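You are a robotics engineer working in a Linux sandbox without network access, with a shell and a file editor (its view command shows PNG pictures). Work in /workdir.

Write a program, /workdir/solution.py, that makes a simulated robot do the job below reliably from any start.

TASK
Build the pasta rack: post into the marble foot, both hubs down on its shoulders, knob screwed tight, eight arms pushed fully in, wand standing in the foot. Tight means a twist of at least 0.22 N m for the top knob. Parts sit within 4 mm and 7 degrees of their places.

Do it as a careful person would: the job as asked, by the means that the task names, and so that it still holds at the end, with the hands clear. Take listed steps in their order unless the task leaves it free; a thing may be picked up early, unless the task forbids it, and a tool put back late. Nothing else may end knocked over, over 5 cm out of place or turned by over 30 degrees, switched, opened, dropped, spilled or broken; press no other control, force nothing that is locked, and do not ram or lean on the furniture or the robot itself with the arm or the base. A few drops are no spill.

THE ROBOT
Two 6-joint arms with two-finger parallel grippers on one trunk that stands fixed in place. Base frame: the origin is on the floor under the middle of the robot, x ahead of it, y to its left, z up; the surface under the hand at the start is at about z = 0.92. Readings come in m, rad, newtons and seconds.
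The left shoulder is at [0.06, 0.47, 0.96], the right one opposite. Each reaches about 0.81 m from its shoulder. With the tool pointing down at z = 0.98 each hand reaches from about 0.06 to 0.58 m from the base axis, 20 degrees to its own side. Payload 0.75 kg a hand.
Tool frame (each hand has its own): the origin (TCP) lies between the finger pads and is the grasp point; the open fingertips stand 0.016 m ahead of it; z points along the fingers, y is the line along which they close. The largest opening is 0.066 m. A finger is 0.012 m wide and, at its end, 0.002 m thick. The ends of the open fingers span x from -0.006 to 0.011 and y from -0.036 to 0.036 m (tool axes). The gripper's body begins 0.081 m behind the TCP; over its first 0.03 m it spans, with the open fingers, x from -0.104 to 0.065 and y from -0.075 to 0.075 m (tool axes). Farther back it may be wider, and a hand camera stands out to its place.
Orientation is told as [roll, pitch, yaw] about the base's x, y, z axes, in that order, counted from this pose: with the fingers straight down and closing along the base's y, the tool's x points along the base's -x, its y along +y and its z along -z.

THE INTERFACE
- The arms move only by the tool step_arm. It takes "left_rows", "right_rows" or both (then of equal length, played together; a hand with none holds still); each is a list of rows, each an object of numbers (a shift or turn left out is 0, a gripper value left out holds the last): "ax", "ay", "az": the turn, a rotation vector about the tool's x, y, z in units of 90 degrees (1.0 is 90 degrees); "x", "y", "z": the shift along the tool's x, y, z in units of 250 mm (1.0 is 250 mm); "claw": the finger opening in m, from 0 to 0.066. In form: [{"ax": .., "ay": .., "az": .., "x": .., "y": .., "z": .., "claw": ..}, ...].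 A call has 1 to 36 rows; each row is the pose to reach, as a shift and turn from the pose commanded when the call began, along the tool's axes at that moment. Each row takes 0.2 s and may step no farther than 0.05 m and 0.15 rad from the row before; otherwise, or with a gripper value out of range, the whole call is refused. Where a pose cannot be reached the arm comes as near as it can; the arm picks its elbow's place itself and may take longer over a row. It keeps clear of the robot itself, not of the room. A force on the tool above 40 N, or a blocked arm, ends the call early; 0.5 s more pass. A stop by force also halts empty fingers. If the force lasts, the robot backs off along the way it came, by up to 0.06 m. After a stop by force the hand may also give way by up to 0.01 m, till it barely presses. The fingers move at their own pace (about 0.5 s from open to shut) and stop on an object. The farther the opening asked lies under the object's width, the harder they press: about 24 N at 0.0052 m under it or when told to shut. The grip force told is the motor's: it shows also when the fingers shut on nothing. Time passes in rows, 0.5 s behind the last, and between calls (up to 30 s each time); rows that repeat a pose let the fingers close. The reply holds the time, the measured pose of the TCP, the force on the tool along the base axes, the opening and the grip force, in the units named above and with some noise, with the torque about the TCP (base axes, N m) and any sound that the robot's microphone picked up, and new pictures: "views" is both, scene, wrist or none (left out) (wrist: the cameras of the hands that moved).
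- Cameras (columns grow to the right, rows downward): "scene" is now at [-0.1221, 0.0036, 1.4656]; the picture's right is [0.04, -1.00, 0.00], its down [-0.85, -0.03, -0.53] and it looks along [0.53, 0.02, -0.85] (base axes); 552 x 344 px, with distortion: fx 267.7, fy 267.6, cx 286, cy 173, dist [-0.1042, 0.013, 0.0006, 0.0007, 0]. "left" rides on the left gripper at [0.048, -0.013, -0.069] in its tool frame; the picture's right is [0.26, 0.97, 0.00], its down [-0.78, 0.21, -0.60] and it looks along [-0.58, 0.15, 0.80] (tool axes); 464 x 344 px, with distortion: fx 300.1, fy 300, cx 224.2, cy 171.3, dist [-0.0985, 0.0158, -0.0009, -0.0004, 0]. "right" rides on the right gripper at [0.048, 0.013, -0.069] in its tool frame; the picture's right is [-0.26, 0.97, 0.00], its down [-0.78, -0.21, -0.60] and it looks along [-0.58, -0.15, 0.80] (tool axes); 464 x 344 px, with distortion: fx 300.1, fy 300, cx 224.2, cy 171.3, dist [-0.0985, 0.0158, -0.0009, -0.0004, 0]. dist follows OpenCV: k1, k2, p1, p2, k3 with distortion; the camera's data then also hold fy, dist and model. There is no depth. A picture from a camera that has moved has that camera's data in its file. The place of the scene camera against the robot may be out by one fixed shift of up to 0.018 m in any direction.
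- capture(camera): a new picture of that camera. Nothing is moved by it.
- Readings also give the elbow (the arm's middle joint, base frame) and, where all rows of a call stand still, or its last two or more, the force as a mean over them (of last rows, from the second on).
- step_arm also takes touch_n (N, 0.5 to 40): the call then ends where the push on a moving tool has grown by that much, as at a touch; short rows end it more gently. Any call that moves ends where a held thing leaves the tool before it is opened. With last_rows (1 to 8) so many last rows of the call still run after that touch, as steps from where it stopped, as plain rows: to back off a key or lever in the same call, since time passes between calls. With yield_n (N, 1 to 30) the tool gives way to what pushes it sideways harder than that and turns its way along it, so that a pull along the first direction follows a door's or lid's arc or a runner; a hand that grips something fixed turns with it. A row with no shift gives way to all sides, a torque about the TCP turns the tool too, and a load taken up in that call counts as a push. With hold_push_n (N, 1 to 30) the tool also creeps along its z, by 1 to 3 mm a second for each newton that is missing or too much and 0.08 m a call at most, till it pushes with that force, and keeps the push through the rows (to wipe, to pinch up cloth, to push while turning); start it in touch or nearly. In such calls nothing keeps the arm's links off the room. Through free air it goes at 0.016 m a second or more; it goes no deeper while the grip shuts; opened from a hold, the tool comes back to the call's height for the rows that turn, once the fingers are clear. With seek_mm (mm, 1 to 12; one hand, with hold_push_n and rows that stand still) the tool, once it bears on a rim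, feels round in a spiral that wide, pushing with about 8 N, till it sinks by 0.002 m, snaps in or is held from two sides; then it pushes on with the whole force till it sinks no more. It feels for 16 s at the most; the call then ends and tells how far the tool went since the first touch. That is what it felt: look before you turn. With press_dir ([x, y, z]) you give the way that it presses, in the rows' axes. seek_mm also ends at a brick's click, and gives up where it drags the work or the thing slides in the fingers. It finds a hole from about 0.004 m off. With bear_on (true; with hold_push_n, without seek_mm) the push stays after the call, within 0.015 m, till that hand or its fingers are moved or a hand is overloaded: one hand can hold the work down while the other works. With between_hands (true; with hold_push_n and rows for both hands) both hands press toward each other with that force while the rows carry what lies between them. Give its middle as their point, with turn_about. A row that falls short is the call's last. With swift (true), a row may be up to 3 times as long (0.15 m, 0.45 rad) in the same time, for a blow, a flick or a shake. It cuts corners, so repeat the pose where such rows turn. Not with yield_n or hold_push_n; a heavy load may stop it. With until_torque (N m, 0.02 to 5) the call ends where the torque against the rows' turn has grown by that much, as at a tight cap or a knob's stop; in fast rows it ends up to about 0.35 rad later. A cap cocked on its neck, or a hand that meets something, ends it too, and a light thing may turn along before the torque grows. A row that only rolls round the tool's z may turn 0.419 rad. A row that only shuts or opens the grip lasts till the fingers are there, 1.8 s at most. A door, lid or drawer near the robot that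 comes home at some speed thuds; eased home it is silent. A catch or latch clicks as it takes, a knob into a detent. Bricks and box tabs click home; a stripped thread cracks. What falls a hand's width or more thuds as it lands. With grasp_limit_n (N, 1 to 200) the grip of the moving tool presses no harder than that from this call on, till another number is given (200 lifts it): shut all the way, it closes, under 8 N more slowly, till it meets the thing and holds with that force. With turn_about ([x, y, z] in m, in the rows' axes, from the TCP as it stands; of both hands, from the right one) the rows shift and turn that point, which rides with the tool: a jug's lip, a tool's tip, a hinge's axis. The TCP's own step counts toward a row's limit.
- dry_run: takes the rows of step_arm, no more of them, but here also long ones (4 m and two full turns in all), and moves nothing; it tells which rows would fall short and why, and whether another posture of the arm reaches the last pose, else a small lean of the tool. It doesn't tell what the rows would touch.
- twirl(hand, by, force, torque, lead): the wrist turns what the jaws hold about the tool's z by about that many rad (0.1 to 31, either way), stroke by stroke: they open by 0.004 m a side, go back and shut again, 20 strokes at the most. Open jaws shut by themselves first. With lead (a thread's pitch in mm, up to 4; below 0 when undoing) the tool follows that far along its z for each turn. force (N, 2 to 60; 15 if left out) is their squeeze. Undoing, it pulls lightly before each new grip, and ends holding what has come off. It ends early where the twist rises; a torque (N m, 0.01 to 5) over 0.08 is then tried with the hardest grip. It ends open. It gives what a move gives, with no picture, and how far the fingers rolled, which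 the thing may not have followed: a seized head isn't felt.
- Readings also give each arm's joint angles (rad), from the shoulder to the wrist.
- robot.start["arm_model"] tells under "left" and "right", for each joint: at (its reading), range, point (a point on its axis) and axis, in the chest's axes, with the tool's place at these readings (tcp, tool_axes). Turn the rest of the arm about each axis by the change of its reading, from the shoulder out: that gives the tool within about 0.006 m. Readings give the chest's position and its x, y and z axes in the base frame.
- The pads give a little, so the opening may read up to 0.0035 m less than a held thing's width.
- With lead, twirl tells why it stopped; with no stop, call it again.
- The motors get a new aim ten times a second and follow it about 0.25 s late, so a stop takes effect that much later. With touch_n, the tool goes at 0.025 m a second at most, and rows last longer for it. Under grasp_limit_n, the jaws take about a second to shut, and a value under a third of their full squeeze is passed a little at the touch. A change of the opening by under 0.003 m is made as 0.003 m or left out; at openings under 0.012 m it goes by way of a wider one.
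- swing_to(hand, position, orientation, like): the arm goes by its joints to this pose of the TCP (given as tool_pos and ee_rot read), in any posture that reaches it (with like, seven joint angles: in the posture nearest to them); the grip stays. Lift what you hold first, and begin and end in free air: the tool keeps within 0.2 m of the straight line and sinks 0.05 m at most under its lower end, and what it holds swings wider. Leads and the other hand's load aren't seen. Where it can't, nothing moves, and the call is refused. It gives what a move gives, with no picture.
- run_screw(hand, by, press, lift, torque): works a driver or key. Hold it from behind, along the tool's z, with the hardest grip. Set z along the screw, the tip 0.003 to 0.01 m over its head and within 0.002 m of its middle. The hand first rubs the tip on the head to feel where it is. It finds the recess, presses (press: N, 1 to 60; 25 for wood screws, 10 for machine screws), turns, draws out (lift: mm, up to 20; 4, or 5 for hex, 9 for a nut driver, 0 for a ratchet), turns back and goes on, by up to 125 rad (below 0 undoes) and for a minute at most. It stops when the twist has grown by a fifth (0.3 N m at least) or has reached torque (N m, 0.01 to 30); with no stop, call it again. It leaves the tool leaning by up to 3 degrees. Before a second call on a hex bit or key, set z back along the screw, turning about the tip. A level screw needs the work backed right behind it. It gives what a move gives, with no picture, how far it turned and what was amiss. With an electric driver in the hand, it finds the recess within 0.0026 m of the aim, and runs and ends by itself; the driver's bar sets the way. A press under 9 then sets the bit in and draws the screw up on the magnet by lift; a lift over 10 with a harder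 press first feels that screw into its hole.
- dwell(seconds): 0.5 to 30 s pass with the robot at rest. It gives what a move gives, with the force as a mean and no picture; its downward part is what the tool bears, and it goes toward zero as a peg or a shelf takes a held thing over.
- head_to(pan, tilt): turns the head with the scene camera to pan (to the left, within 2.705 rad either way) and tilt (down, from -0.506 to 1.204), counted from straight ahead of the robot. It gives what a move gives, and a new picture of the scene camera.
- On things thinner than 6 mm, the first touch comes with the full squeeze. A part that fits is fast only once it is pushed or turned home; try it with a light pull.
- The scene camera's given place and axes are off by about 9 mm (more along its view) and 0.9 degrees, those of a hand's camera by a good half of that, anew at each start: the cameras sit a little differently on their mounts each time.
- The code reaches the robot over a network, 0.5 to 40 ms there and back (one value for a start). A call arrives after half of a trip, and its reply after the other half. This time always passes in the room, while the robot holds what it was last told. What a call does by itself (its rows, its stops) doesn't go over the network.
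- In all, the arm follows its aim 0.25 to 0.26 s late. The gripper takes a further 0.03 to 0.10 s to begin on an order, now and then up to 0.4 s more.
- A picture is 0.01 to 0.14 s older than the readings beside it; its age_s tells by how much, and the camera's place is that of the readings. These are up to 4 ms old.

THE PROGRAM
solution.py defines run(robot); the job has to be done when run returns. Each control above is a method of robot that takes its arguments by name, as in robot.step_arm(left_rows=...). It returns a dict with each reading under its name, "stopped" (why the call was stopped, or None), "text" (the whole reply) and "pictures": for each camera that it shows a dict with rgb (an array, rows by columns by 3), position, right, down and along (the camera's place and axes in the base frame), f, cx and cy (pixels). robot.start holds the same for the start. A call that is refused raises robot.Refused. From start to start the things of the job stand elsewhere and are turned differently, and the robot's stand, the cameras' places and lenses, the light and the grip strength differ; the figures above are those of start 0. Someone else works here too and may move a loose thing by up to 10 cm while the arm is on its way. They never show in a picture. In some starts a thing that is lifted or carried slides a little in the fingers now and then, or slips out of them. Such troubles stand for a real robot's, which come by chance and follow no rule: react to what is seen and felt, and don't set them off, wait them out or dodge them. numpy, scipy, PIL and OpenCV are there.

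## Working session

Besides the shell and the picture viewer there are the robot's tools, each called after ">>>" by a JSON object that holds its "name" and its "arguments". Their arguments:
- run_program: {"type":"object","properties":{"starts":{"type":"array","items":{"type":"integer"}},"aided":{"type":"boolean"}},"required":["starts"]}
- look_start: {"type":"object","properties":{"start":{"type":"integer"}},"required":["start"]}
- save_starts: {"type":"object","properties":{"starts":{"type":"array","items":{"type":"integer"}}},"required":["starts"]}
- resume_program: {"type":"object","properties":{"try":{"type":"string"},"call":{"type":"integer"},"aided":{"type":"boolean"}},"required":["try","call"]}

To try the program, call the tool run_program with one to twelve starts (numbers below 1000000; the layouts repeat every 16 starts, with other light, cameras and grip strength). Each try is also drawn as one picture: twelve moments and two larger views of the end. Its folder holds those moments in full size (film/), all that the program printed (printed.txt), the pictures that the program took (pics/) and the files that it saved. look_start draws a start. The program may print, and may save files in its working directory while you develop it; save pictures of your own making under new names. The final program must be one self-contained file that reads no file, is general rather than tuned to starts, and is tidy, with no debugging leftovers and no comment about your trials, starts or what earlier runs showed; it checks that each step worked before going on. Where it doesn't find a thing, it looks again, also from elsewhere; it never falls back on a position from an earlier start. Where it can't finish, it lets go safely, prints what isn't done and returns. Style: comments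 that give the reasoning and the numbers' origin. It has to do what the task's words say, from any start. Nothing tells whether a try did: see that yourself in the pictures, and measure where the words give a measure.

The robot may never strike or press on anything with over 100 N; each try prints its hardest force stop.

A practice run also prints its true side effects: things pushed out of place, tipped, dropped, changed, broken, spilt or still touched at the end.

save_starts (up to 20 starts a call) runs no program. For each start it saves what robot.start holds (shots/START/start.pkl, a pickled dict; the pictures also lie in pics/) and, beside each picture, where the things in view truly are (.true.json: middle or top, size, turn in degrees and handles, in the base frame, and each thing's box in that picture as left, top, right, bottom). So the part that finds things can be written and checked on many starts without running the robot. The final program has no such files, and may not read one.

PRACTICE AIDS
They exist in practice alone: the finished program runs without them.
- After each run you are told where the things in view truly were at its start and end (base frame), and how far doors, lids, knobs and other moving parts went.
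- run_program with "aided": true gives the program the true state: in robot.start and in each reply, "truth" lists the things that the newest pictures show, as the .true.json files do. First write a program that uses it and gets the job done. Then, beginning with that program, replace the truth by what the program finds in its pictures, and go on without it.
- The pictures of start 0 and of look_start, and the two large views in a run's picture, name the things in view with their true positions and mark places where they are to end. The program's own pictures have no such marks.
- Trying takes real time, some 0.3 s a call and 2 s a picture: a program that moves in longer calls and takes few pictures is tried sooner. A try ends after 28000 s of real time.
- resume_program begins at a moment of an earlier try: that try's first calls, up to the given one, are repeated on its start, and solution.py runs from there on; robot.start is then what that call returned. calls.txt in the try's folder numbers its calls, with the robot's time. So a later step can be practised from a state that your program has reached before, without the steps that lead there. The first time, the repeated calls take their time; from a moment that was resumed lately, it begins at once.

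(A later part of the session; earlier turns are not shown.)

```bash
cd /workdir && ls runs/036_start98 runs/036_start98/film | head -60; ls runs/036_start98/pics | sed -n 150,260p | tr '\n' ' '; cat tmp/lastpics.py; cat tmp/dev.py
```

```text
runs/036_start98:
calls.txt
film
film.png
look_0010.jpg
look_0012.jpg
look_0014.jpg
look_0016.jpg
look_0019.jpg
look_0022.jpg
look_0024.jpg
look_0027.jpg
look_0029.jpg
look_0031.jpg
look_0037.jpg
look_0054.jpg
look_0056.jpg
look_0058.jpg
look_0060.jpg
look_0065.jpg
look_0078.jpg
look_0080.jpg
look_0089.jpg
look_0103.jpg
look_0110.jpg
look_0115.jpg
look_0117.jpg
look_0124.jpg
look_0126.jpg
look_0147.jpg
look_0149.jpg
look_0152.jpg
look_0154.jpg
look_0158.jpg
look_0160.jpg
look_0166.jpg
look_0168.jpg
look_0171.jpg
look_0174.jpg
look_0179.jpg
look_0181.jpg
look_0187.jpg
look_0189.jpg
look_0191.jpg
look_0193.jpg
look_0197.jpg
look_0199.jpg
look_0213.jpg
look_0215.jpg
look_0230.jpg
look_0232.jpg
look_0237.jpg
look_0250.jpg
look_0258.jpg
look_0266.jpg
look_0270.jpg
look_0280.jpg
look_0289.jpg
look_0295.jpg
look_0301.jpg
354_right.png 365_scene.json 365_scene.png 367_left.json 367_left.png 370_left.json 370_left.png 372_left.json 372_left.png 380_left.json 380_left.png 382_left.json 382_left.png 394_left.json 394_left.png 396_left.json 396_left.png 408_left.json 408_left.png 411_left.json 411_left.png 418_right.json 418_right.png 423_scene.json 423_scene.png 425_left.json 425_left.png 442_scene.json 442_scene.png 444_left.json 444_left.png 453_scene.json 453_scene.png 455_right.json 455_right.png 457_right.json 457_right.png 462_right.json 462_right.png 464_right.json 464_right.png 479_right.json 479_right.png 484_right.json 484_right.png 490_right.json 490_right.png 493_right.json 493_right.png 541_right.json 541_right.png 543_right.json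 543_right.png 545_right.json 545_right.png 547_right.json 547_right.png 549_right.json 549_right.png 552_right.json 552_right.png 554_right.json 554_right.png 556_right.json 556_right.png 558_right.json 558_right.png 560_right.json 560_right.png 563_left.json 563_left.png 565_left.json 565_left.png 567_left.json 567_left.png 569_left.json 569_left.png 571_left.json 571_left.png 574_scene.json 574_scene.png 576_right.json 576_right.png 580_right.json 580_right.png 582_right.json 582_right.png 584_right.json 584_right.png 586_right.json 586_right.png 588_right.json 588_right.png 590_right.json 590_right.png 592_right.json 592_right.png 594_right.json 594_right.png 596_right.json 596_right.png 598_left.json 598_left.png 600_left.json 600_left.png 602_left.json 602_left.png 605_left.json 605_left.png 607_left.json 607_left.png import sys,glob,os,json,cv2,numpy as np
run=sys.argv[1]; n=int(sys.argv[2]); out=sys.argv[3]
fs=[f for f in glob.glob(f'runs/{run}/pics/*.png') if 'scene' not in f]
fs.sort(key=lambda f:int(os.path.basename(f).split('_')[0]))
fs=fs[-n:]
tiles=[]
for f in fs:
    im=cv2.imread(f); im=cv2.resize(im,(348,258),interpolation=cv2.INTER_AREA)
    cv2.putText(im,os.path.basename(f)[:-4],(3,14),cv2.FONT_HERSHEY_SIMPLEX,0.5,(0,255,255),1)
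    tiles.append(im)
while len(tiles)%4: tiles.append(np.zeros_like(tiles[0]))
cv2.imwrite(out,np.vstack([np.hstack(tiles[i:i+4]) for i in range(0,len(tiles),4)]))
print(fs[0],fs[-1])
DEBUG=None
import pickle, json, time, os, sys
np.set_printoptions(suppress=True, linewidth=190, precision=2)
CAL0 = {'left': ([0.5,-0.26,-0.02,-1.85,-3.1,-5.98], [-10.6,-2.65,0.1,0.53,0.31,0], [-1.9,0.4,-4.1,0.25,-0.7,-0.27]),
        'right': ([-1.57,0.02,0.21,4.73,-0.16,3.17], [0.6,-3.0,-1.1,0.32,-0.09,0], [0.8,0.5,0.4,0,0,0.09])}
U6 = np.array([MM]*3+[DEG]*3)
def known_cal(arm):
    o,b,m = CAL0[arm.name]; B = arm.belief
    B.fade(arm.offsets,0,np.eye(6)*(0.1*DEG)**2); B.fade(arm.base,0,np.diag(spread(0.5,0.05)**2)); B.fade(arm.mount,0,np.diag(spread(0.3,0.05)**2))
    B.mean[arm.offsets]=np.array(o)*DEG; B.mean[arm.base]=np.array(b)*U6; B.mean[arm.mount]=np.array(m)*U6
def true_pose(t):
    c=np.array(t['centre']); y=t['yaw']*DEG; n=t['name']
    if n=='rack post': return pose([c[0],c[1],0.933])@turn('z',y)@turn('y',np.pi/2)@pose((0,0,-0.164))
    if n=='rack arm': return pose([c[0],c[1],0.9405])@turn('z',y)@turn('y',np.pi/2)
    if n=='red wand': return pose([c[0],c[1],0.9405])@turn('z',y+np.pi/2)@turn('y',np.pi/2)
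    if n=='notched rest': return pose([c[0],c[1],0.92])@turn('z',y+np.pi/2)
    if 'hub' in n: return pose([c[0],c[1],0.935])@turn('z',y)
    return pose([c[0],c[1],0.92])@turn('z',y)
class Spy:
    """Counts calls and logs replies."""
    def __init__(s,robot,n=0): s.r=robot; s.start=robot.start; s.Refused=robot.Refused; s.n=n; s.pics=0; s.truth=[]; s.clock=robot.start['clock']
    def __getattr__(s,k):
        if k in('r','log','n'): raise AttributeError(k)
        f=getattr(s.r,k)
        def g(**kw):
            r=f(**kw); s.n+=1; s.pics+=k=='capture'; s.clock=r.get('clock',s.clock)
            if r.get('truth'):
                s.truth=r['truth']['things'] if isinstance(r['truth'],dict) else r['truth']
                if k in('capture','head_to'):
                    with open('truth.jsonl','a') as f_: f_.write(json.dumps([s.n,[[t.get(k_) for k_ in('name','centre','yaw','tilt')] for t in s.truth]])+'\n')
            for k_ in r:
                if k_.startswith(('left hand','right hand')): log(s,f'SHORT {k_}: {r[k_]} | '+str([r[h+'_joint angles'] for h in('left','right')]))
            if r.get('stopped') or 'ound' in r['text'] and 'round' not in r['text']: log(s,'REPLY '+r['text'][:300].replace('\n',' | '))
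            return r
        return g
def draw(E,view,things,sc=2,crop=None):
    im=cv2.resize(view.raw[...,::-1],None,fx=sc,fy=sc,interpolation=cv2.INTER_CUBIC)
    view.pose, view.solids = E.viewpoint(view.eye)[0], E.solids(view.eye)
    for th in things:
        if th.missing: continue
        _,uv,n,_=view.marks(th.shape,inverse(view.pose)@th.pose(),view.screens(th),th is not getattr(view.eye,'fingers',None))
        if not len(uv): continue
        off,g,_=view.edges(uv,n,2)
        for p,a,o,s in zip(uv,n,off,g):
            t=np.array([-a[1],a[0]]); A,B=[np.round((((p+e*t*1.0)+.5)*sc-.5)*16).astype(int) for e in(-1,1)]
            cv2.line(im,tuple(map(int,A)),tuple(map(int,B)),(0,255,0) if abs(o)<.7 and s>4 else (255,0,255),1,cv2.LINE_AA,4)
    return im
def tile(ims,out,cols):
    h=max(i.shape[0] for i in ims); w=max(i.shape[1] for i in ims); ims=[np.pad(i,((0,h-i.shape[0]),(0,w-i.shape[1]),(0,0))) for i in ims]
    ims+=[ims[0]*0]*(-len(ims)%cols); cv2.imwrite(out,np.vstack([np.hstack(ims[i:i+cols]) for i in range(0,len(ims),cols)]))
def shapes():
    return {'marble foot':foot_shape(),'rack post':post_shape(),'pale hub':hub_shape(21),'dark hub':hub_shape(14.2),'rack arm':rod_shape(),'red wand':wand_shape(),'top knob':knob_shape(),'notched rest':rest_shape()}
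def truth_things(start=0):
    return json.load(open(f'/workdir/shots/{start}/pics/000_scene.true.json'))['things']
TRUE={'foot':'marble foot','post':'rack post','knob':'top knob','wand':'red wand','pale hub':'pale hub','dark hub':'dark hub','rest':'notched rest'}
def true_of(part,things):
    c=[true_pose(t) for t in things if t['name']==TRUE.get(part.name,'rack arm')]
    if not c: return None
    return min(c,key=lambda T:norm(carry(T,part.middle)-part.centre())) if part.known else c[0]
def world(H, things, knocks=1):
    K=H.kit
    for p in K.parts:
        if p.parent is None: p.lay(true_of(p,things),knocks)
    return K
def save_state(J,tag):
    H=J.hands; objs=H.arms+H.things; ix=lambda p: None if p is None else objs.index(p); seats=[None]+list(H.kit.seats.values())+H.kit.holes
    st=dict(mean=H.belief.mean,cov=H.belief.cov,n=H.robot.n,things=[(t.name,ix(t.parent),t.anchor,t.play,[s is t.seat for s in seats].index(True),t.home,t.sought) for t in H.things],head=(H.eyes.head.anchor,H.eyes.head.play),
      arms=[{k:getattr(a,k) for k in('aim','claw','opening','held_width')} for a in H.arms],edges=[H.motion.edges[a] for a in H.arms],ways=[H.motion.ways[a] for a in H.arms],lenses=H.eyes.lenses,
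      headroom=H.headroom,cal=[a in J.calibrated for a in H.arms],rng=H.random.bit_generator.state,q=[a.q for a in H.arms],width=[a.width for a in H.arms])
    pickle.dump(st,open(f'state_{tag}.pkl','wb'))
def load_state(J,path,offline=False):
    H=J.hands; st=pickle.load(open(path,'rb')); objs=H.arms+H.things; seats=[None]+list(H.kit.seats.values())+H.kit.holes
    H.belief.mean,H.belief.cov=st['mean'],st['cov']; H.robot.n=st['n']; H.eyes.lenses=st['lenses']; H.headroom=st['headroom']; H.random.bit_generator.state=st['rng']
    for t,(n,p,a,pl,s,h,*so) in zip(H.things,st['things']):
        assert t.name==n; t.sought=so[0] if so else a is None; t.parent,t.anchor,t.play,t.seat,t.home=(None if p is None else objs[p]),a,pl,seats[s],h
    H.eyes.head.sought=False; H.eyes.head.anchor,H.eyes.head.play=st['head']; J.calibrated={a for a,c in zip(H.arms,st['cal']) if c}
    for a,d,e,w in zip(H.arms,st['arms'],st['edges'],st['ways']): a.__dict__.update(d); H.motion.edges[a]=e; H.motion.ways[a]=w
    if offline:
        for a,q,w in zip(H.arms,st['q'],st['width']): a.q,a.width=q,w; a.fingers.shape=fingers_shape(w)
def record_looks(H,sc=2):
    """Draws every look with the fitted edges."""
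    E=H.eyes
    def capture(eye):
        E.view=Eyes.capture(E,eye); return E.view
    E.capture=capture
    def look(eye,wanted=(),*a,**k):
        r=Eyes.look(E,eye,wanted,*a,**k); im=draw(E,E.view,list(H.things)+([eye.fingers] if eye is not E.head else []),sc)
        cv2.putText(im,f"{H.robot.n} {eye.name} {[t.name for t in r]}/{len(wanted)}",(4,18),0,.6,(0,255,255),2); cv2.imwrite(f'look_{H.robot.n:04d}.jpg',im,[1,80]); return r
    E.look=look
def mmdeg(t): return np.round(t/U6,1)
def short(x):
    if isinstance(x,(Thing,Arm)): return x.name
    if isinstance(x,Choice): return f'<{x.arm.name} w{x.grips.width*1e3:.0f} g{x.grip} s{x.score:.1f}>' if x.grips else '<>'
    if isinstance(x,Seat): return f'@{x.parent.name}:{heading((x.parent.pose()@x.local)[:3,2])/DEG:.0f}' if x.parent.known else '@?'
    if isinstance(x,(list,set,tuple)): return '['+' '.join(map(short,x))+']' if len(x)<9 else '[..]'
    if isinstance(x,(float,np.floating)): return f'{x*1e3:.1f}m' if abs(x)<0.13 else f'{x:.2f}'
    if isinstance(x,np.ndarray): return str(np.round(x,2)) if x.size<7 else '..'
    if isinstance(x,View): return 'view:'+x.eye.name
    return str(x) if isinstance(x,(int,bool,str,np.bool_,type(None))) else ''
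LOG=[]; DEPTH=[0]; T0=time.time()
def log(R,s):
    line=f"{R.n:4d} {R.clock:5.0f}s {time.process_time():4.0f}c "+'  '*DEPTH[0]+s
    with open('trace.txt','a') as f: f.write(line+'\n')
def trace(R,cls,name,note=None,enter=True):
    f=getattr(cls,name) if cls else globals()[name]
    def g(*a,**k):
        args=' '.join(filter(None,map(short,a[1:])))
        if enter: log(R,f'{name} {args}')
        DEPTH[0]+=1
        try: r=f(*a,**k)
        except Stuck as e:
            DEPTH[0]-=1; log(R,f'{name} !! {e}'); raise
        DEPTH[0]-=1
        if note or not enter: log(R,f'{name}{"" if enter else " "+args} -> {short(r)} {note(*a) if note else ""}')
        return r
    setattr(cls,name,g) if cls else globals().__setitem__(name,g)
def instrument(R,J,pictures=True):
    H=J.hands
    if pictures: record_looks(H,1.5)
    of=Job.fit
    def fit(s,part,seat):
        save_state(s,f'{R.n:04d}'); return of(s,part,seat)
    Job.fit=fit
    err=lambda F,*a: f'err {mmdeg(F.error())} F{np.round(F.arm.force)}'
    oi=Job.inspect
    def inspect(s):
        save_state(s,f'{R.n:04d}'); return oi(s)
    Job.inspect=inspect
    for n in('fit','calibrate','tighten','push_again','inspect','finish','straighten'): trace(R,Job,n)
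    trace(R,Job,'is_crooked',lambda s,p: f'{mmdeg(p.offset())}',False)
    trace(R,Job,'sits',lambda s,p,*a: f'{mmdeg(p.offset())}',False)
    for n in('take','hand_over','put_down','examine'): trace(R,Hands,n)
    trace(R,Hands,'survey',lambda s,e,p: f'{np.round(p.centre(),3)} z{np.round(p.pose()[:3,2],2)}'+vs_truth(R,p))
    oc=Plan.contrast
    def contrast(s,th,T):
        r=oc(s,th,T)
        if sys._getframe(1).f_code.co_name=='shows': log(R,f'contrast {r:.2f}'+vs_truth(R,th)); cv2.imwrite(f'look_{R.n:04d}.jpg',draw(H.eyes,s.view,H.things,1.5),[1,80])
        return r
    Plan.contrast=contrast
    ob=Hands.back_off
    def back_off(s,arm,room):
        n=R.n; g=s.space(arm).gaps(arm.q)[0]; ob(s,arm,room)
        if R.n!=n: log(R,f'backed off {arm.name} gap {g*1e3:.0f}')
    Hands.back_off=back_off
    trace(R,Hands,'grasp',lambda s,p,c: f'w{c.arm.width*1e3:.1f} f{c.arm.grip:.0f}',False)
    trace(R,Hands,'close_in',lambda s,p,c: (f'in rod: at {np.round(carry(inverse(p.pose()),c.arm.pose()[:3,3])/MM)} along {np.round(c.arm.pose()[:3,2]@p.pose()[:3,:3],1)} closing z {c.arm.pose()[2,1]:.1f} off {mmdeg(p.offset())}' if p.seat else ''),False)
    trace(R,Hands,'fetch',None,False); trace(R,Hands,'watch',lambda s,a,t,o,p,*x: f'{s.eyes.doubt(s.eyes.doubt_between(t,o,p))*1e3:.2f}',False)
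    of_=find
    def find_(e,v,p,stray=False):
        fallen=stray; r=of_(e,v,p,fallen); log(R,f'find {v.eye.name} {p.name} {fallen} -> {r} '+(f'{np.round(p.centre(),3)} z{np.round(p.pose()[:3,2],2)}'+vs_truth(R,p) if r else ''))
        if fallen: cv2.imwrite(f'look_{R.n:04d}.jpg',draw(e,v,e.things,1.5),[1,80])
        return r
    globals()['find']=find_
    ofh=find_in_hand
    def fih(e,v,p):
        l0=p.local(); r=ofh(e,v,p); log(R,f'find_in_hand {p.name} -> {r} {mmdeg(twist_between(inverse(l0),inverse(p.local())))}'); return r
    globals()['find_in_hand']=fih
    trace(R,Eyes,'look',lambda *a: LASTFIT.pop() if LASTFIT else '',False)
    for n in('stage','enter','push_home'): trace(R,Fitting,n,err)
    for n in('creep','line_up','height_in_picture'): trace(R,Fitting,n,err,False)
    trace(R,Screwing,'stroke',lambda s,*a: f'n{len(s.angles)} {s.arm.name}',False)
    om,ol=Eyes.match,Eyes.look; fits=[]
    def match(s,view,thing,knocks=0,guessed=None):
        r=om(s,view,thing,knocks,guessed)
        if r[0]: fits.append((thing,f'{thing.name}{"*"+str(knocks) if knocks else ""}:{r[0].quality:.2f}/{r[0].count}/{r[0].surprise:.0f}'))
        return r
    def look(s,eye,wanted=(),*a,**k):
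        fits.clear(); r=ol(s,eye,wanted,*a,**k); log(R,'     '+' '.join(x for t,x in fits if t in wanted or t.name=='fingers')+''.join(vs_truth(R,t) for t in wanted)); return r
    Eyes.match,Eyes.look=match,look
    oe=Eyes.learn; olo=Thing.loosen; ome=Eyes.measure
    def measure(s,view,thing,knocks=0,guessed=None):
        ks=[]; Thing.loosen=lambda t,k:(ks.append(k),olo(t,k))
        try: r=ome(s,view,thing,knocks,guessed)
        finally: Thing.loosen=olo
        if ks and ks[0] and not guessed: fits.append((thing if knocks else view.eye.fingers,f'K{ks[0]}({thing.name})'))
        return r
    Eyes.measure=measure
LASTFIT=[]
def vs_truth(R,part):
    c=[np.array(t['centre']) for t in R.truth if 'centre' in t and t.get('name')==TRUE.get(part.name,'rack arm')]
    if not c or not part.known: return ''
    at=carry(part.pose(),part.middle+(0.0175*UP if part.name=='foot' else 0)); d=min((at-x for x in c),key=norm)
    return f' | {part.name} off {np.round(d/MM).astype(int)}'
def dev_run(robot,state=None,main=None):
    R=Spy(robot); J=Job(R)
    if state: load_state(J,state)
    instrument(R,J)
    class T(ValueError): pass
    ob=J.build
    def prn(*a):
        import traceback; e=sys.exc_info()[1]
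        if e is not None and not isinstance(e,Stuck): log(R,'ODD '+traceback.format_exc())
        log(R,'PRINT '+' '.join(map(str,a))); __builtins__['print'](*[str(x)[:110] for x in a]) if isinstance(__builtins__,dict) else __builtins__.print(*[str(x)[:110] for x in a])
    globals()['print']=prn
    try:
        if main: main(R,J)
        else: J.build(); J.finish()
    except Exception as e:
        import traceback; log(R,'CRASH '+traceback.format_exc()); print('CRASH',repr(e)[:150])
    finally:
        print(f'calls {R.n} pictures {R.pics} sim {R.clock:.0f}s cpu {time.process_time():.0f}s wall {time.time()-T0:.0f}s')
```

```bash
cd /workdir && cat src/e_motion.py; cat src/i_hands.py
```

```text
# ---------------------------------------------------------------------------------------------
# Moving. A joint stands still while its aim moves within a band of friction, and trails the aim
# by that band's edge. So every aim is set ahead by the edge, and the edges are learnt as it goes.
# ---------------------------------------------------------------------------------------------

class Motion:
    BAND = np.array([0.002, 0.013, 0.007, 0.002, 0.004, 0.002])     # half its width, in rad
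    STILL = 0.00015 / SWEEP

    def __init__(self, robot, arms):
        self.robot, self.arms = robot, arms
        self.reply = None
        self.edges = {arm: np.zeros((2, 6)) for arm in arms}        # learnt, going up and down
        self.ways = {arm: np.zeros(6) for arm in arms}
        self.take(robot.start)

    def take(self, reply):
        self.reply = reply
        for arm in self.arms:
            arm.read(reply)

    def lag(self, arm, q, ways):
        """Reading minus aim for joints that have last moved these ways (1, -1 or 0: not known)."""
        _, _, fore, rolled, _, tool = links(arm.side, q)
        out = [float(f[:3, 3] @ turn('z', arm.side * q[0])[:3, 0]) for f in (fore, rolled, tool)]
        sag = np.array([0, 0.02 * out[0] + 0.02 * out[1] + 0.012 * out[2], 0.0065, 0, 0, 0])
        up, down = self.edges[arm]
        return sag - ways * self.BAND + (up + down) / 2 + ways * (up - down) / 2

    def told_pose(self, arm, q):
        return arm.shoulder @ links(arm.side, q)[-1]

    def sync(self, arm):
        """Make the aim known again: swing_to is the one call that takes it outright."""
        aim = np.clip(arm.q - self.lag(arm, arm.q, np.zeros(6)), LOWEST, HIGHEST)
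        T = self.told_pose(arm, aim)
        angles = Rotation.from_matrix(T[:3, :3] @ FINGERS_DOWN).as_euler('xyz')
        try:
            self.take(self.robot.swing_to(hand=arm.name, position=T[:3, 3].tolist(), orientation=angles.tolist(),
                                          like=np.insert(aim, 2, 0.0).tolist()))
        except self.robot.Refused:
            aim = arm.q.copy()      # which is where a stop leaves it
        arm.aim, self.ways[arm] = aim, np.zeros(6)

    def play(self, arm, aims, **options):
        """Send joint aims as rows, split to stay under 0.05 m and 0.15 rad a row and 36 a call."""
        rows = [arm.aim]
        for aim in aims:
            step = twist_between(self.told_pose(arm, rows[-1]), self.told_pose(arm, aim))
            count = int(max(norm(step[:3]) / 0.04, norm(step[3:]) / 0.125, abs(aim - rows[-1]).max() / 0.16)) + 1
            rows += list(np.linspace(rows[-1], aim, count + 1)[1:])
        views = options.pop('views', 'none')
        for first in range(1, len(rows), 36):
            batch = np.array(rows[first:first + 36])
            steps = twist_between(self.told_pose(arm, arm.aim), self.told_pose(arm, batch))
            steps /= [0.25] * 3 + [np.pi / 2] * 3
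            sent = [dict(zip(('x', 'y', 'z', 'ax', 'ay', 'az'), step.tolist()), claw=arm.claw) for step in steps]
            self.take(self.robot.step_arm(**{arm.name + '_rows': sent}, **options,
                                          views=views if first + 36 >= len(rows) else 'none'))
            arm.aim = batch[-1]
            short = any(key.startswith(arm.name + ' hand') for key in self.reply)
            if self.reply['stopped'] or short or abs(arm.q - arm.aim).max() > 0.3:
                arm.aim, self.ways[arm] = None, np.zeros(6)
                raise Stuck(f'the {arm.name} arm was stopped: {self.reply["stopped"] or "out of reach"}')

    def follow(self, arm, path, hold=0, learn=0.6, **options):
        """Lead the joints through these readings, one row each, then hold still for some rows."""
        if arm.aim is None:
            self.sync(arm)
        at, aim, ways, aims = arm.q, arm.aim, self.ways[arm], []
        for q in path:
            moves = abs(q - at) > self.STILL
            ways = np.where(moves, np.sign(q - at), ways)
            aim, at = np.where(moves, q - self.lag(arm, q, ways), aim), np.where(moves, q, at)
            aims.append(aim)
        moved, travel = at != arm.q, norm(at - arm.q)
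        self.play(arm, aims + [aim] * hold, **options)
        self.ways[arm] = ways
        surprise = np.where(moved, arm.q - aim - self.lag(arm, arm.q, ways), 0) * learn
        # After a long way the sag has changed, which moves both edges; else only the one in use.
        shared = min(travel / 0.5, 0.7)
        self.edges[arm] += surprise * np.array([np.where(ways > 0, 1, shared), np.where(ways < 0, 1, shared)])
        self.edges[arm] = np.clip(self.edges[arm], -0.025, 0.025)

    def travel(self, arm, way, **options):
        """Go along a planned way, with a halt at each corner so that it isn't cut."""
        path = []
        for a, b in zip(way, way[1:]):
            tools = self.told_pose(arm, np.linspace(a, b, 9))
            steps = twist_between(tools[:-1], tools[1:])
            count = int(8 * max(norm(steps[:, :3]).max() / 0.036, norm(steps[:, 3:]).max() / 0.115)) + 2
            path += [a + (b - a) * t for t in np.r_[0.3, 1:count, count - 0.3, count, count] / count]
        self.follow(arm, path, **options)

    def line(self, arm, goal, step):
        """Readings along the straight way to a true pose, in steps (m) of at most this length."""
        start = arm.pose()
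        whole = twist_between(start, goal)
        count = int(max(norm(whole[:3]), 0.2 * norm(whole[3:])) / step) + 1
        path = [arm.q]
        for T in twisted(start, np.arange(1, count + 1)[:, None] / count * whole):
            path.append(arm.solve_near(T, path[-1]))
        if np.isnan(path).any():
            raise Stuck(f'the {arm.name} arm cannot go straight to its goal')
        return path[1:]

    def glide(self, arm, goal, step=0.012, **options):
        self.follow(arm, self.line(arm, goal, step), **options)

    def miss(self, arm, goal, point=(0, 0, 0)):
        """How far a point that rides with the tool is from its goal; 1 degree counts as 1.5 mm."""
        tool = arm.pose()
        return max(norm(carry(tool, point) - carry(goal, point)), norm(twist_between(tool, goal)[3:]) * 1.5 * MM / DEG)

    def settle(self, arm, goal, within=0.4 * MM, point=(0, 0, 0), tries=5):
        for _ in range(tries):
            if self.miss(arm, goal, point) < within:
                break
            self.glide(arm, goal, hold=1)

    def fingers(self, arm, width, rows=3, **options):
        if arm.aim is None:
            self.sync(arm)
        arm.claw = float(np.clip(width, 0, WIDE_OPEN))
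        self.play(arm, [arm.aim] * rows, **options)
# ---------------------------------------------------------------------------------------------
# Handling: going places, watching, picking up, handing over and putting in.
# ---------------------------------------------------------------------------------------------

Choice = namedtuple('Choice', 'score arm grips grip tool q placed', defaults=[None])
HOME = np.array([-0.1, -0.6, 1.75, 0.0, 1.7, 0.0])      # folded over the arm's own side of the table
BACK = pose((0, 0, -0.05))      # from where the fingers go in, and to where they draw back
LIFT = 0.065 * UP
HAND_OVER_COST, PUT_DOWN_COST = 0.7, 2.0      # against scores of 1 (barely) to 3 (with ease)


class Lost(Stuck):
    """The thing has to be looked for anew."""

    def __init__(self, thing, why='is not where it was'):
        super().__init__(f'the {thing.name} {why}')
        self.thing = thing


class Hands:
    def __init__(self, robot):
        self.robot, self.random, self.belief = robot, np.random.default_rng(0), Belief()
        self.arms = [Arm(self.belief, 'left'), Arm(self.belief, 'right')]
        self.motion = Motion(robot, self.arms)
        self.kit = Kit(self.belief)
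        self.things = self.kit.parts
        self.eyes = Eyes(robot, self.belief, self.arms, self.things, self.random)
        self.headroom = 0.09        # kept free over the whole table, for what isn't known of it
        self.kept_free = []         # boxes that one arm is about to pass through while the other watches
        self.whim = 0.0             # chance in the choice of grips, so that a new try isn't the same

    def other(self, arm):
        return self.arms[arm is self.arms[0]]

    def held(self, arm):
        return [thing for thing in self.things if thing.parent is arm]

    # ----- going places -----

    def space(self, arm, width=None, loads=None, touched=(), without=(), alone=False, high=False):
        """What is in an arm's way. Alone: as if the other arm had made room; high: with headroom."""
        mate = self.other(arm)
        obstacles = [boxes_of(WORKTOP, pose(high * self.headroom * UP)), boxes_of(ROOM, np.eye(4)), *self.kept_free]
        if not any(thing.pose()[0, 3] > 0.5 and thing.parent is None for thing in touched):
            obstacles.append(boxes_of(BACK_ROW, np.eye(4)))
        obstacles += [boxes_of(thing.shape, thing.pose()) for thing in self.things
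                      if thing.known and thing not in (*touched, *without) and thing.parent not in (arm, alone and mate)]
        obstacles.append(boxes_of(PLINTH, mate.shoulder) if alone else arm_boxes(mate, mate.q, mate.width))
        if loads is None:
            loads = [(thing.shape, thing.local()) for thing in self.held(arm)]
        return Space(arm, obstacles, arm.width if width is None else width, loads,
                     [boxes_of(thing.shape, thing.pose()) for thing in touched])

    def make_room(self, arm, postures, width=None, loads=None):
        """Send the other arm home if it is near any of these postures."""
        near, free = (self.space(arm, width, loads, alone=alone) for alone in (False, True))
        mate = self.other(arm)
        near.obstacles = arm_boxes(mate, mate.q, mate.width)
        if (near.gaps(postures) < np.clip(free.gaps(postures), 0.025, 0.03)).any():
            self.go(mate, HOME, shoo=False)

    def go(self, arm, q, width=None, shoo=True):
        """Go to a posture by a free way; the fingers take their new width on it."""
        self.back_off(arm, 0.5 * MM)
        widest = max(arm.width, width or 0)
        ends = np.array([arm.q, q])
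        high = (self.space(arm, widest, high=True).gaps(ends) >= np.minimum(self.space(arm, widest).gaps(ends), 3 * MM)).all()
        for margin in (0.022, 0.012, 0.006):
            way = self.space(arm, widest, high=high and margin > 0.02).route(arm.q, q, margin, self.random)
            if way:
                arm.claw = width or arm.claw
                return self.motion.travel(arm, way)
            if shoo:
                self.go(self.other(arm), HOME, shoo=False)
        raise Stuck(f'no free way for the {arm.name} arm')

    def back_off(self, arm, room):
        """If the hand has less room than this, go 50 mm the straight way that frees it best."""
        space, tool = self.space(arm), arm.pose()
        if space.gaps(arm.q)[0] < room:
            ways = np.vstack([-tool[:3, 2], UP, unit(self.random.normal(size=(40, 3)))])
            q = arm.solve_near(shifted(tool, ways[:, None] * np.linspace(0.01, 0.05, 5)[:, None]), arm.q)
            reached = np.isfinite(q).all((1, 2))
            if reached.any():
                gaps = space.gaps(q[reached].reshape(-1, 6)).reshape(-1, 5)
                merit = np.minimum(gaps, 5 * MM).sum(1) + 0.3 * gaps[:, -1] - 0.02 * ways[reached] @ tool[:3, 2]
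                self.motion.follow(arm, q[reached][merit.argmax()], learn=0)

    def rate(self, arm, stations, fine=3):
        """Score tool poses. Each station is (its n tool poses, the space there); the arm has to go
        through all in one posture. Gives the indices that work, their first postures and scores."""
        q = arm.solve(stations[0][0]).reshape(-1, 6)
        index = np.arange(len(q)) // 2
        first, ease = q, arm.ease(q)
        passed = []
        for tools, _ in stations:
            keep = ease > 0.02
            index, first, passed = index[keep], first[keep], [p[keep] for p in passed]
            q = arm.solve_near(tools[index], q[keep])
            ease, passed = np.minimum(ease[keep], arm.ease(q)), passed + [q]
        gap = np.where(ease > 0.02, FAR, -1.0)
        for q, (_, space) in zip(passed, stations):
            if (gap > 0).any():
                gap[gap > 0] = np.minimum(gap[gap > 0], space.gaps(q[gap > 0], fine))
        keep = gap > 3 * MM
        score = np.sqrt(np.minimum(gap[keep] / 0.02, 1)) * 1.5 + np.sqrt(np.minimum(ease[keep] / 0.35, 1)) * 1.5
        score += self.whim * self.random.normal(size=len(score))
        return index[keep], first[keep], score - 0.15 * abs(first[keep] - arm.q) @ SWEEP

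    def choices(self, arm, grips_, tools, stations):
        """The best choice for each grip, of tool poses (likenesses x grips)."""
        tools = tools.reshape(-1, 4, 4)
        index, q, score = self.rate(arm, stations(tools))
        grip = index % len(grips_.poses)
        best = {}
        for k in np.argsort(score):
            best[grip[k]] = Choice(score[k] - grips_.costs[grip[k]], arm, grips_, grip[k], tools[index[k]], q[k])
        return best

    def picks(self, part, level=True):
        """The best choice of each arm for each grip. Pads that don't come level tilt what lies on something."""
        picks = []
        for arm, grips_ in product(self.arms, part.grips):
            tools = part.pose() @ part.alike[:, None] @ grips_.poses
            tools[(abs(tools[..., 2, 1]) > 0.1) & level, :3, 3] = np.nan
            space = self.space(arm, grips_.opening, (), touched=[part], alone=True)
            picks += self.choices(arm, grips_, tools, lambda T: [
                (T @ BACK @ BACK, space), (T @ BACK, space), (T @ pose((0, 0, -0.02)), space), (T, space),
                (shifted(T, LIFT), space)]).values()
        return picks

    def seat_choices(self, arm, part, seat, grips_):
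        goal = seat.parent.pose() @ seat.local
        out = goal[:3, 2] * (seat.gates[0] + 0.02)
        space = self.space(arm, grips_.opening, (), without=[part], alone=True)
        choices = self.choices(arm, grips_, goal @ part.alike[:, None] @ grips_.poses, lambda T: [
            (shifted(T, out), space), (shifted(T, out / 2), space), (T, space), (T @ BACK, space)])
        # The nearer the grip is to the end that goes in, the less a small turn in the fingers matters.
        return {k: choice._replace(score=choice.score - 6 * norm(carry(inverse(choice.tool) @ goal, seat.mouth)))
                for k, choice in choices.items()}

    # ----- watching -----

    def watch(self, arm, thing, other, point, enough, anew=False):
        """Look with a free hand from the most telling sides, till the thing's place against the
        other is known well enough at this point, or can't be known better. Gives those that were seen.
        Anew: not from where the hand has just looked."""
        things, seen, latest = [thing, other], set(), []
        for count in range(5):
< truncated lines 275-340 >
...] for member in members]
            return np.mean([fit.quality for fit in fits if fit] or [1])
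        eyes = self.eyes
        view = eyes.capture(eyes.head)
        for part in filter(Part.lies_as_usual, self.things):
            # The rest is known by its rods, and it takes three of them to tell it from stray ones.
            load = [other for other in self.things if other.parent is part]
            members = [part] if part.stuff else load * (len(load) > 2)
            here, before, take_back = quality(members), part.centre(), eyes.remember()
            if here < eyes.GOOD and find(eyes, view, part):
                if 8 * MM < norm(part.centre() - before) < 0.15 and quality(members) > here + 0.05:
                    raise Stuck(f'the {part.name} has been moved')
                take_back()

    # ----- gripping -----

    def grasp(self, part, choice):
        """Shut the fingers that are round a part, and see by their width that they have it."""
        arm = choice.arm
        self.motion.fingers(arm, 0.0, 5)
        if abs(arm.width + 1.5 * MM - choice.grips.width) > 3 * MM:
            self.let_go(arm)
            raise Lost(part)
        arm.held_width = arm.width
        part.clasp(arm, self.between_pads(part, choice))

    @staticmethod
    def between_pads(part, choice):
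        """A part's pose in the tool's axes, once the pads have centred and squared it."""
        nominal = inverse(choice.tool) @ choice.placed
        slip = twist_between(np.eye(4), inverse(choice.arm.pose()) @ part.pose() @ inverse(nominal)) * [1, 0, 1, 0, 1, 0]
        return twisted(np.eye(4), slip) @ nominal

    def close_in(self, part, choice):
        """From its stand-off, bring the open fingers round a part, as that is seen on the way.
        Gives the choice, moved to where the part was found to be."""
        arm, grip = choice.arm, inverse(choice.placed) @ choice.tool
        arm.claw = arm.opening = choice.grips.opening
        snug = choice.grips.opening - choice.grips.width < 4 * MM
        for attempt in range(4):
            # Just short of where the fingertips come level with the part.
            short = pose((0, 0, -self.clearance(part, grip, choice.grips)))
            self.motion.glide(arm, part.pose() @ grip @ short)
            if snug or attempt:
                self.sighted(arm, part)
            self.motion.settle(arm, part.pose() @ grip @ short, 0.4 * MM if snug else 1.2 * MM, tries=7)
            # In two halves, so that a fingertip that lands on the part doesn't press hard.
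            goal = part.pose() @ grip
            if all(self.reaches(arm, T) for T in (goal @ pose(short[:3, 3] / 2), goal)):
                self.motion.settle(arm, goal, 1.2 * MM, tries=2)
                if choice.grips.press:
                    self.motion.glide(arm, goal @ pose(choice.grips.press * UP), 0.003, hold=1, learn=0)
                return choice._replace(placed=part.pose(), tool=goal)
            self.motion.glide(arm, part.pose() @ grip @ short @ pose((0, 0, -0.005)), learn=0)
            part.loosen(2)
        raise Lost(part)

    def reaches(self, arm, goal):
        self.motion.glide(arm, goal, 0.005, hold=1, learn=0)
        return self.motion.miss(arm, goal) < 3.5 * MM

    @staticmethod
    def clearance(part, grip, grips_):
        backs = np.arange(0.01, 0.05, 0.002)
        fingers = hand_boxes(grip @ pose(-backs[:, None] * UP), grips_.width - 4 * MM)[1]
        return backs[min((gaps_between(fingers, boxes_of(part.shape, np.eye(4))) < 2 * MM).sum(), len(backs) - 1)]

    def sighted(self, arm, part):
        """See that a part is where the hand was sent, and that it lies still."""
        planned = part.pose() @ pose(part.middle)
        for _ in range(3):
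            before = part.centre()
            if not self.eyes.look(arm, [part], 9):
                raise Lost(part)
            change = twist_between(planned, part.pose() @ pose(part.middle))
            if norm(change[:3]) > 0.018 or norm(change[3:]) > 15 * DEG:
                raise Stuck(f'the {part.name} has moved')
            if norm(part.centre() - before) < 5 * MM:
                break

    def widest(self, arm, tool, like, opening):
        """The opening to wait with before a grip. Wide open fingers leave their camera the best view."""
        postures = np.array([like] + [self.posture(arm, tool @ T, like) for T in (BACK, pose((0, 0, -0.035)))])
        return WIDE_OPEN if self.space(arm, WIDE_OPEN).gaps(postures).min() > 0.005 else opening

    def approach(self, part, choice):
        """Bring the open hand before a part, and see from there where exactly that is."""
        arm = choice.arm
        self.make_room(arm, np.array([choice.q, self.posture(arm, choice.tool, choice.q)]), WIDE_OPEN)
        self.go(arm, choice.q, self.widest(arm, choice.tool, choice.q, choice.grips.opening))
        self.glance()
        self.motion.glide(arm, choice.tool @ BACK, 0.02)
        self.sighted(arm, part)

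    def take(self, part, choice):
        """Grip a part where it is."""
        placed = part.pose()
        self.approach(part, choice)
        self.grasp(part, self.close_in(part, choice._replace(placed=placed)))

    def pick(self, part, choice):
        self.take(part, choice)
        arm, low = choice.arm, choice.arm.pose()
        self.motion.glide(arm, shifted(low, LIFT))
        self.check_held(arm, part)
        # The hand's camera doesn't see where along the post it is. Gripped near an end, the post
        # swings down and would sweep the table; so it is laid back unless the head's camera sees it hang right.
        if part is self.kit.post and not hangs_as_gripped(self.eyes, self.eyes.capture(self.eyes.head), part):
            self.motion.glide(arm, low, 0.005, hold=1, learn=0)
            part.drop()
            self.let_go(arm)
            raise Lost(part, 'does not hang right in the fingers')

    def holds(self, arm):
        """Whether the fingers are still as far apart as the part kept them."""
        if arm.aim is None:
            self.motion.fingers(arm, arm.claw)      # a stop may have halted them
        return arm.width > arm.held_width - 3 * MM

    def check_held(self, arm, part):
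        if not self.holds(arm):
            raise Stuck(f'the {part.name} has slipped out of the fingers')

    def offers(self, part, local, holding, wishes):
        """The ways in which the other hand gets past the one that holds the part at local with one
        of these grips: (the wish, the taker's pose in the giver's frame, its merit)."""
        offers = []
        giver = joined([boxes for T, width in ((np.eye(4), holding.width), (np.eye(4), holding.opening), (BACK, holding.opening))
                        for boxes in hand_boxes(T, width)])
        for wish in wishes:
            tools = local @ part.alike @ wish.grips.poses[wish.grip]
            gap = np.full(len(tools), FAR)
            for T, width in ((np.eye(4), wish.grips.width), (np.eye(4), wish.grips.opening), (BACK, wish.grips.opening)):
                if (gap > 0).any():
                    gap[gap > 0] = np.minimum(gap[gap > 0], gaps_between(joined(hand_boxes(tools[gap > 0] @ T, width)), giver))
            offers += [(wish, T, wish.score + np.sqrt(min(g / 0.012, 1)) - 1) for T, g in zip(tools, gap) if g > 3 * MM]
        return offers

    def meeting(self, part, wishes):
        """Postures for both arms in which the other takes the part with one of the wished grips."""
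        giver, taker, local = part.parent, self.other(part.parent), part.local()
        offers = self.offers(part, local, self.actual_grip(part), wishes)
        if not offers:
            return None
        n = 40000
        merit, relative = np.array([o[2] for o in offers]), np.array([o[1] for o in offers])
        odds = np.exp(3 * (merit - merit.max()))
        which = self.random.choice(len(offers), n, p=odds / odds.sum())
        # Over the table, so that what slips there doesn't fall off it.
        gives = pose(self.random.uniform((0.28, -0.25, 1.0), (0.45, 0.25, 1.2), (n, 3)), Rotation.random(n, self.random).as_matrix())
        takes = gives @ relative[which]
        keep = (gives[:, 1, 2] * giver.side > 0) & (takes[:, 1, 2] * taker.side > 0)
        gives, takes, which = gives[keep], takes[keep], which[keep]
        keep = (giver.ease(giver.solve(gives)).max(1) > 0.15) & (taker.ease(taker.solve(takes)).max(1) > 0.15)
        gives, takes, which = gives[keep][:500], takes[keep][:500], which[keep][:500]
        giving, taking = self.space(giver, alone=True), self.space(taker, WIDE_OPEN, (), alone=True)
        first = self.rate(giver, [(gives, giving), (gives @ BACK, giving)], 0.5)
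        second = self.rate(taker, [(takes @ BACK, taking), (takes, taking)], 0.5)
        i, j = np.nonzero(first[0][:, None] == second[0])
        scores = first[2][i] + second[2][j] + merit[which[first[0][i]]]
        for k in np.argsort(-scores)[:30]:
            index, q_give, q_take = first[0][i[k]], first[1][i[k]], second[1][j[k]]
            q_at = taker.solve_near(takes[index], q_take)
            frames = taker.frames(np.array([q_take, q_at]))
            links_ = joined([boxes_of(UPPER_ARM, frames[1]), boxes_of(FOREARM, frames[2])])
            if gaps_between(links_, arm_boxes(giver, q_give, giver.width)).min() > 0.03:
                return q_give, offers[which[index]][0]._replace(tool=takes[index], q=q_take, placed=gives[index] @ local)
        return None

    def hand_over(self, part, q_give, choice):
        giver, taker = part.parent, choice.arm
        grip = inverse(choice.placed) @ choice.tool
        self.make_room(giver, q_give)
        self.go(giver, q_give)
        self.check_held(giver, part)
        part.loosen(1)
        self.eyes.look(giver, [part], 9)
        q = self.posture(taker, part.pose() @ grip @ BACK, choice.q)
        self.go(taker, q, self.widest(taker, part.pose() @ grip, q, choice.grips.opening), shoo=False)
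        self.sighted(taker, part)
        self.grasp(part, self.close_in(part, choice))
        self.let_go(giver)
        self.check_held(taker, part)

    def posture(self, arm, tool, like):
        q = arm.solve_near(tool, like)
        if np.isnan(q).any():
            raise Stuck(f'out of the {arm.name} arm\'s reach')
        return q

    def let_go(self, arm):
        self.motion.fingers(arm, arm.opening)
        self.motion.glide(arm, arm.pose() @ BACK, 0.008)

    def actual_grip(self, part):
        arm = part.parent
        return Grips(inverse(part.local())[None], np.zeros(1), arm.width, arm.opening)

    def best_pick(self, part, places):
        """The pick that does best together with what follows it: seating, a hand-over or a new pick."""
        def value(pick):
            return pick.score + max(c.score - PUT_DOWN_COST * (c.arm is not pick.arm or c.grips is not pick.grips or c.grip != pick.grip)
                                    for c in places)
        picks = self.picks(part) or self.picks(part, level=False)
        best = max(picks, key=value, default=None)
        worth = value(best) if best else -np.inf
        for pick in sorted(picks, key=lambda c: -c.score)[:12]:
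            wishes = [c for c in places if c.arm is not pick.arm and pick.score + c.score - HAND_OVER_COST > worth][:20]
            for _, _, merit in self.offers(part, inverse(pick.grips.poses[pick.grip]), pick.grips, wishes):
                if pick.score + merit - HAND_OVER_COST > worth:
                    best, worth = pick, pick.score + merit - HAND_OVER_COST
        return best, worth

    def put_down(self, part, places=()):
        """Lay a part down; if it is still to go to one of these places, where it is best picked for that."""
        arm, local, n = part.parent, part.local(), 300
        spots = pose(self.random.uniform((0.3, -0.5, 0), (0.48, 0.5, 0), (n, 3))) @ turn('z', self.random.uniform(0, 2 * np.pi, n))
        options = []
        # A perch is the best place. Where the fingers reach under a part, it has to drop the last 10 mm;
        # the worst is on its side, for there it may roll.
        ways = [(0.3, 0, *self.kit.perches(part)), (-0.7, 10 * MM, None, spots @ part.restings[0])]
        ways += [(-0.7 * (k > 0), 0, None, spots @ T) for k, T in enumerate(part.restings)]
        for worth, drop, support, lying in ways:
            others = [boxes_of(t.shape, t.pose()) for t in self.things if t.known and t not in (part, support)]
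            lying = lying[gaps_between(boxes_of(part.shape, lying), joined(others)) > 0.015]
            lying = self.random.permutation((lying[:, None] @ part.alike).reshape(-1, 4, 4))[:1000]
            tools, space = shifted(lying @ inverse(local), drop * UP), self.space(arm, arm.opening, (), alone=True)
            index, q, score = self.rate(arm, [(shifted(tools, LIFT), space), (tools, space), (tools @ BACK, space)])
            for k in np.argsort(-score)[:40:8]:
                take_back = self.eyes.remember()
                part.lay(lying[index[k]], 1)
                options.append((score[k] + worth + (self.best_pick(part, places)[1] if places else 0), lying[index[k]], drop, q[k]))
                take_back()
        if not options:
            raise Stuck(f'no place to put the {part.name} down')
        _, T, drop, q = max(options, key=lambda option: option[0])
        tool = shifted(T @ inverse(local), drop * UP)
        self.make_room(arm, np.array([q, self.posture(arm, tool, q)]))
        self.go(arm, q)
        self.check_held(arm, part)
        self.motion.glide(arm, shifted(tool, 8 * MM * UP), hold=1)
        self.motion.glide(arm, shifted(tool, -1.5 * MM * UP), 0.003, hold=1, learn=0)
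        part.lay(T, 2)
        self.let_go(arm)

    def fetch(self, part, seat):
        """Get the part into a hand that can put it in its seat. Gives the choice for that."""
        places = sorted((c for arm, grips_ in product(self.arms, part.grips) if not grips_.press
                         for c in self.seat_choices(arm, part, seat, grips_).values()), key=lambda c: -c.score)
        if not places:
            raise Stuck(f'neither hand reaches the seat of the {part.name}')
        for changes in range(4):
            if part.parent not in self.arms:
                choice, _ = self.best_pick(part, places)
                if not choice:
                    raise Lost(part, 'seems to lie where neither hand can take it')
                self.pick(part, choice)
            own = self.seat_choices(part.parent, part, seat, self.actual_grip(part)).get(0)
            least = own.score + HAND_OVER_COST + 0.3 + changes if own else -np.inf
            meeting = self.meeting(part, [c for c in places if c.arm is not part.parent and c.score > least][:30])
            if meeting:
                self.hand_over(part, *meeting)
            elif own:
                return own
            else:
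                self.put_down(part, places)
        raise Stuck(f'no grip to put the {part.name} in with')
```

```bash
cd /workdir && ls runs/036_start98/film; sed -n 1,6p runs/036_start98/trace.txt; grep -n "REPLY\|SHORT\|INJECT\|PLAN" runs/036_start98/trace.txt | cut -c1-330; python3 - <<'E'
import cv2,numpy as np
ims=[cv2.imread(f'runs/036_start98/look_{n:04d}.jpg') for n in (449,452,499,501)]
cv2.imwrite('tmp/a.png',np.vstack([np.hstack(ims[:2]),np.hstack(ims[2:])]))
E
grep -h "stroke" runs/036_start*/trace.txt | awk '{print $6,$7,$8,$9,$10,$11}' | head -5
```

```text
00_0s.png
01_89s.png
02_137s.png
03_241s.png
04_344s.png
05_523s.png
06_623s.png
07_768s.png
08_922s.png
09_1180s.png
10_1315s.png
11_1434s.png
   0     0s    0c PLAN {'wand': 'slide', 'rod 3': 'drop'}
   8    10s    2c find scene foot False -> True [ 0.43 -0.04  0.92] z[ 0. -0.  1.] | foot off [-4 -8  1]
   8    10s    4c find scene post False -> True [0.33 0.3  0.93] z[-0.03  1.   -0.  ] | post off [-8 -7  0]
   8    10s    5c find scene rest False -> True [ 0.46 -0.3   0.92] z[-0. -0.  1.] | rest off [  4 -10 -10]
   8    10s    7c find scene pale hub False -> True [0.53 0.29 0.94] z[ 0. -0.  1.] | pale hub off [-7  1  0]
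   8    10s    8c find scene dark hub False -> True [0.45 0.12 0.94] z[-0. -0.  1.] | dark hub off [-7 -1  0]
1:   0     0s    0c PLAN {'wand': 'slide', 'rod 3': 'drop'}
34:  38   109s   14c       INJECT shift 41
92: 139   281s   35c     REPLY clock: 281.2 | left_tool_pos: [0.519, 0.284, 0.9984] | left_ee_rot: [0.005, 0.007, 0.489] | left_wrist_force: [6.9, -2.6, 4.7] | left_moment: [0.01, 0.25, -0.02] | left_gripper_width: 0.0 | left_finger_force: 17.5 | left_joint angles: [0.384, 0.504, 0.0, 1.052, 0.002, 1.593, 0.871] | left_elbow: [0
553: 712  1366s  205c   SHORT right hand out of reach, approached as far as the arm can: row 6 (row 6: the arm can't take that pose from this posture; short by 0.003 m and 0.07 rad) | [[-0.094, -0.588, 0.0, 1.738, -0.005, 1.707, 0.003], [0.539, -0.134, 0.0, 2.089, -1.998, -0.031, -2.019]]
-> [70.0m None] n20 left 
-> [90.0m None] n20 left 
-> [80.0m None] n20 left 
-> [80.0m None] n20 left 
-> [70.0m None] n20 left 
```

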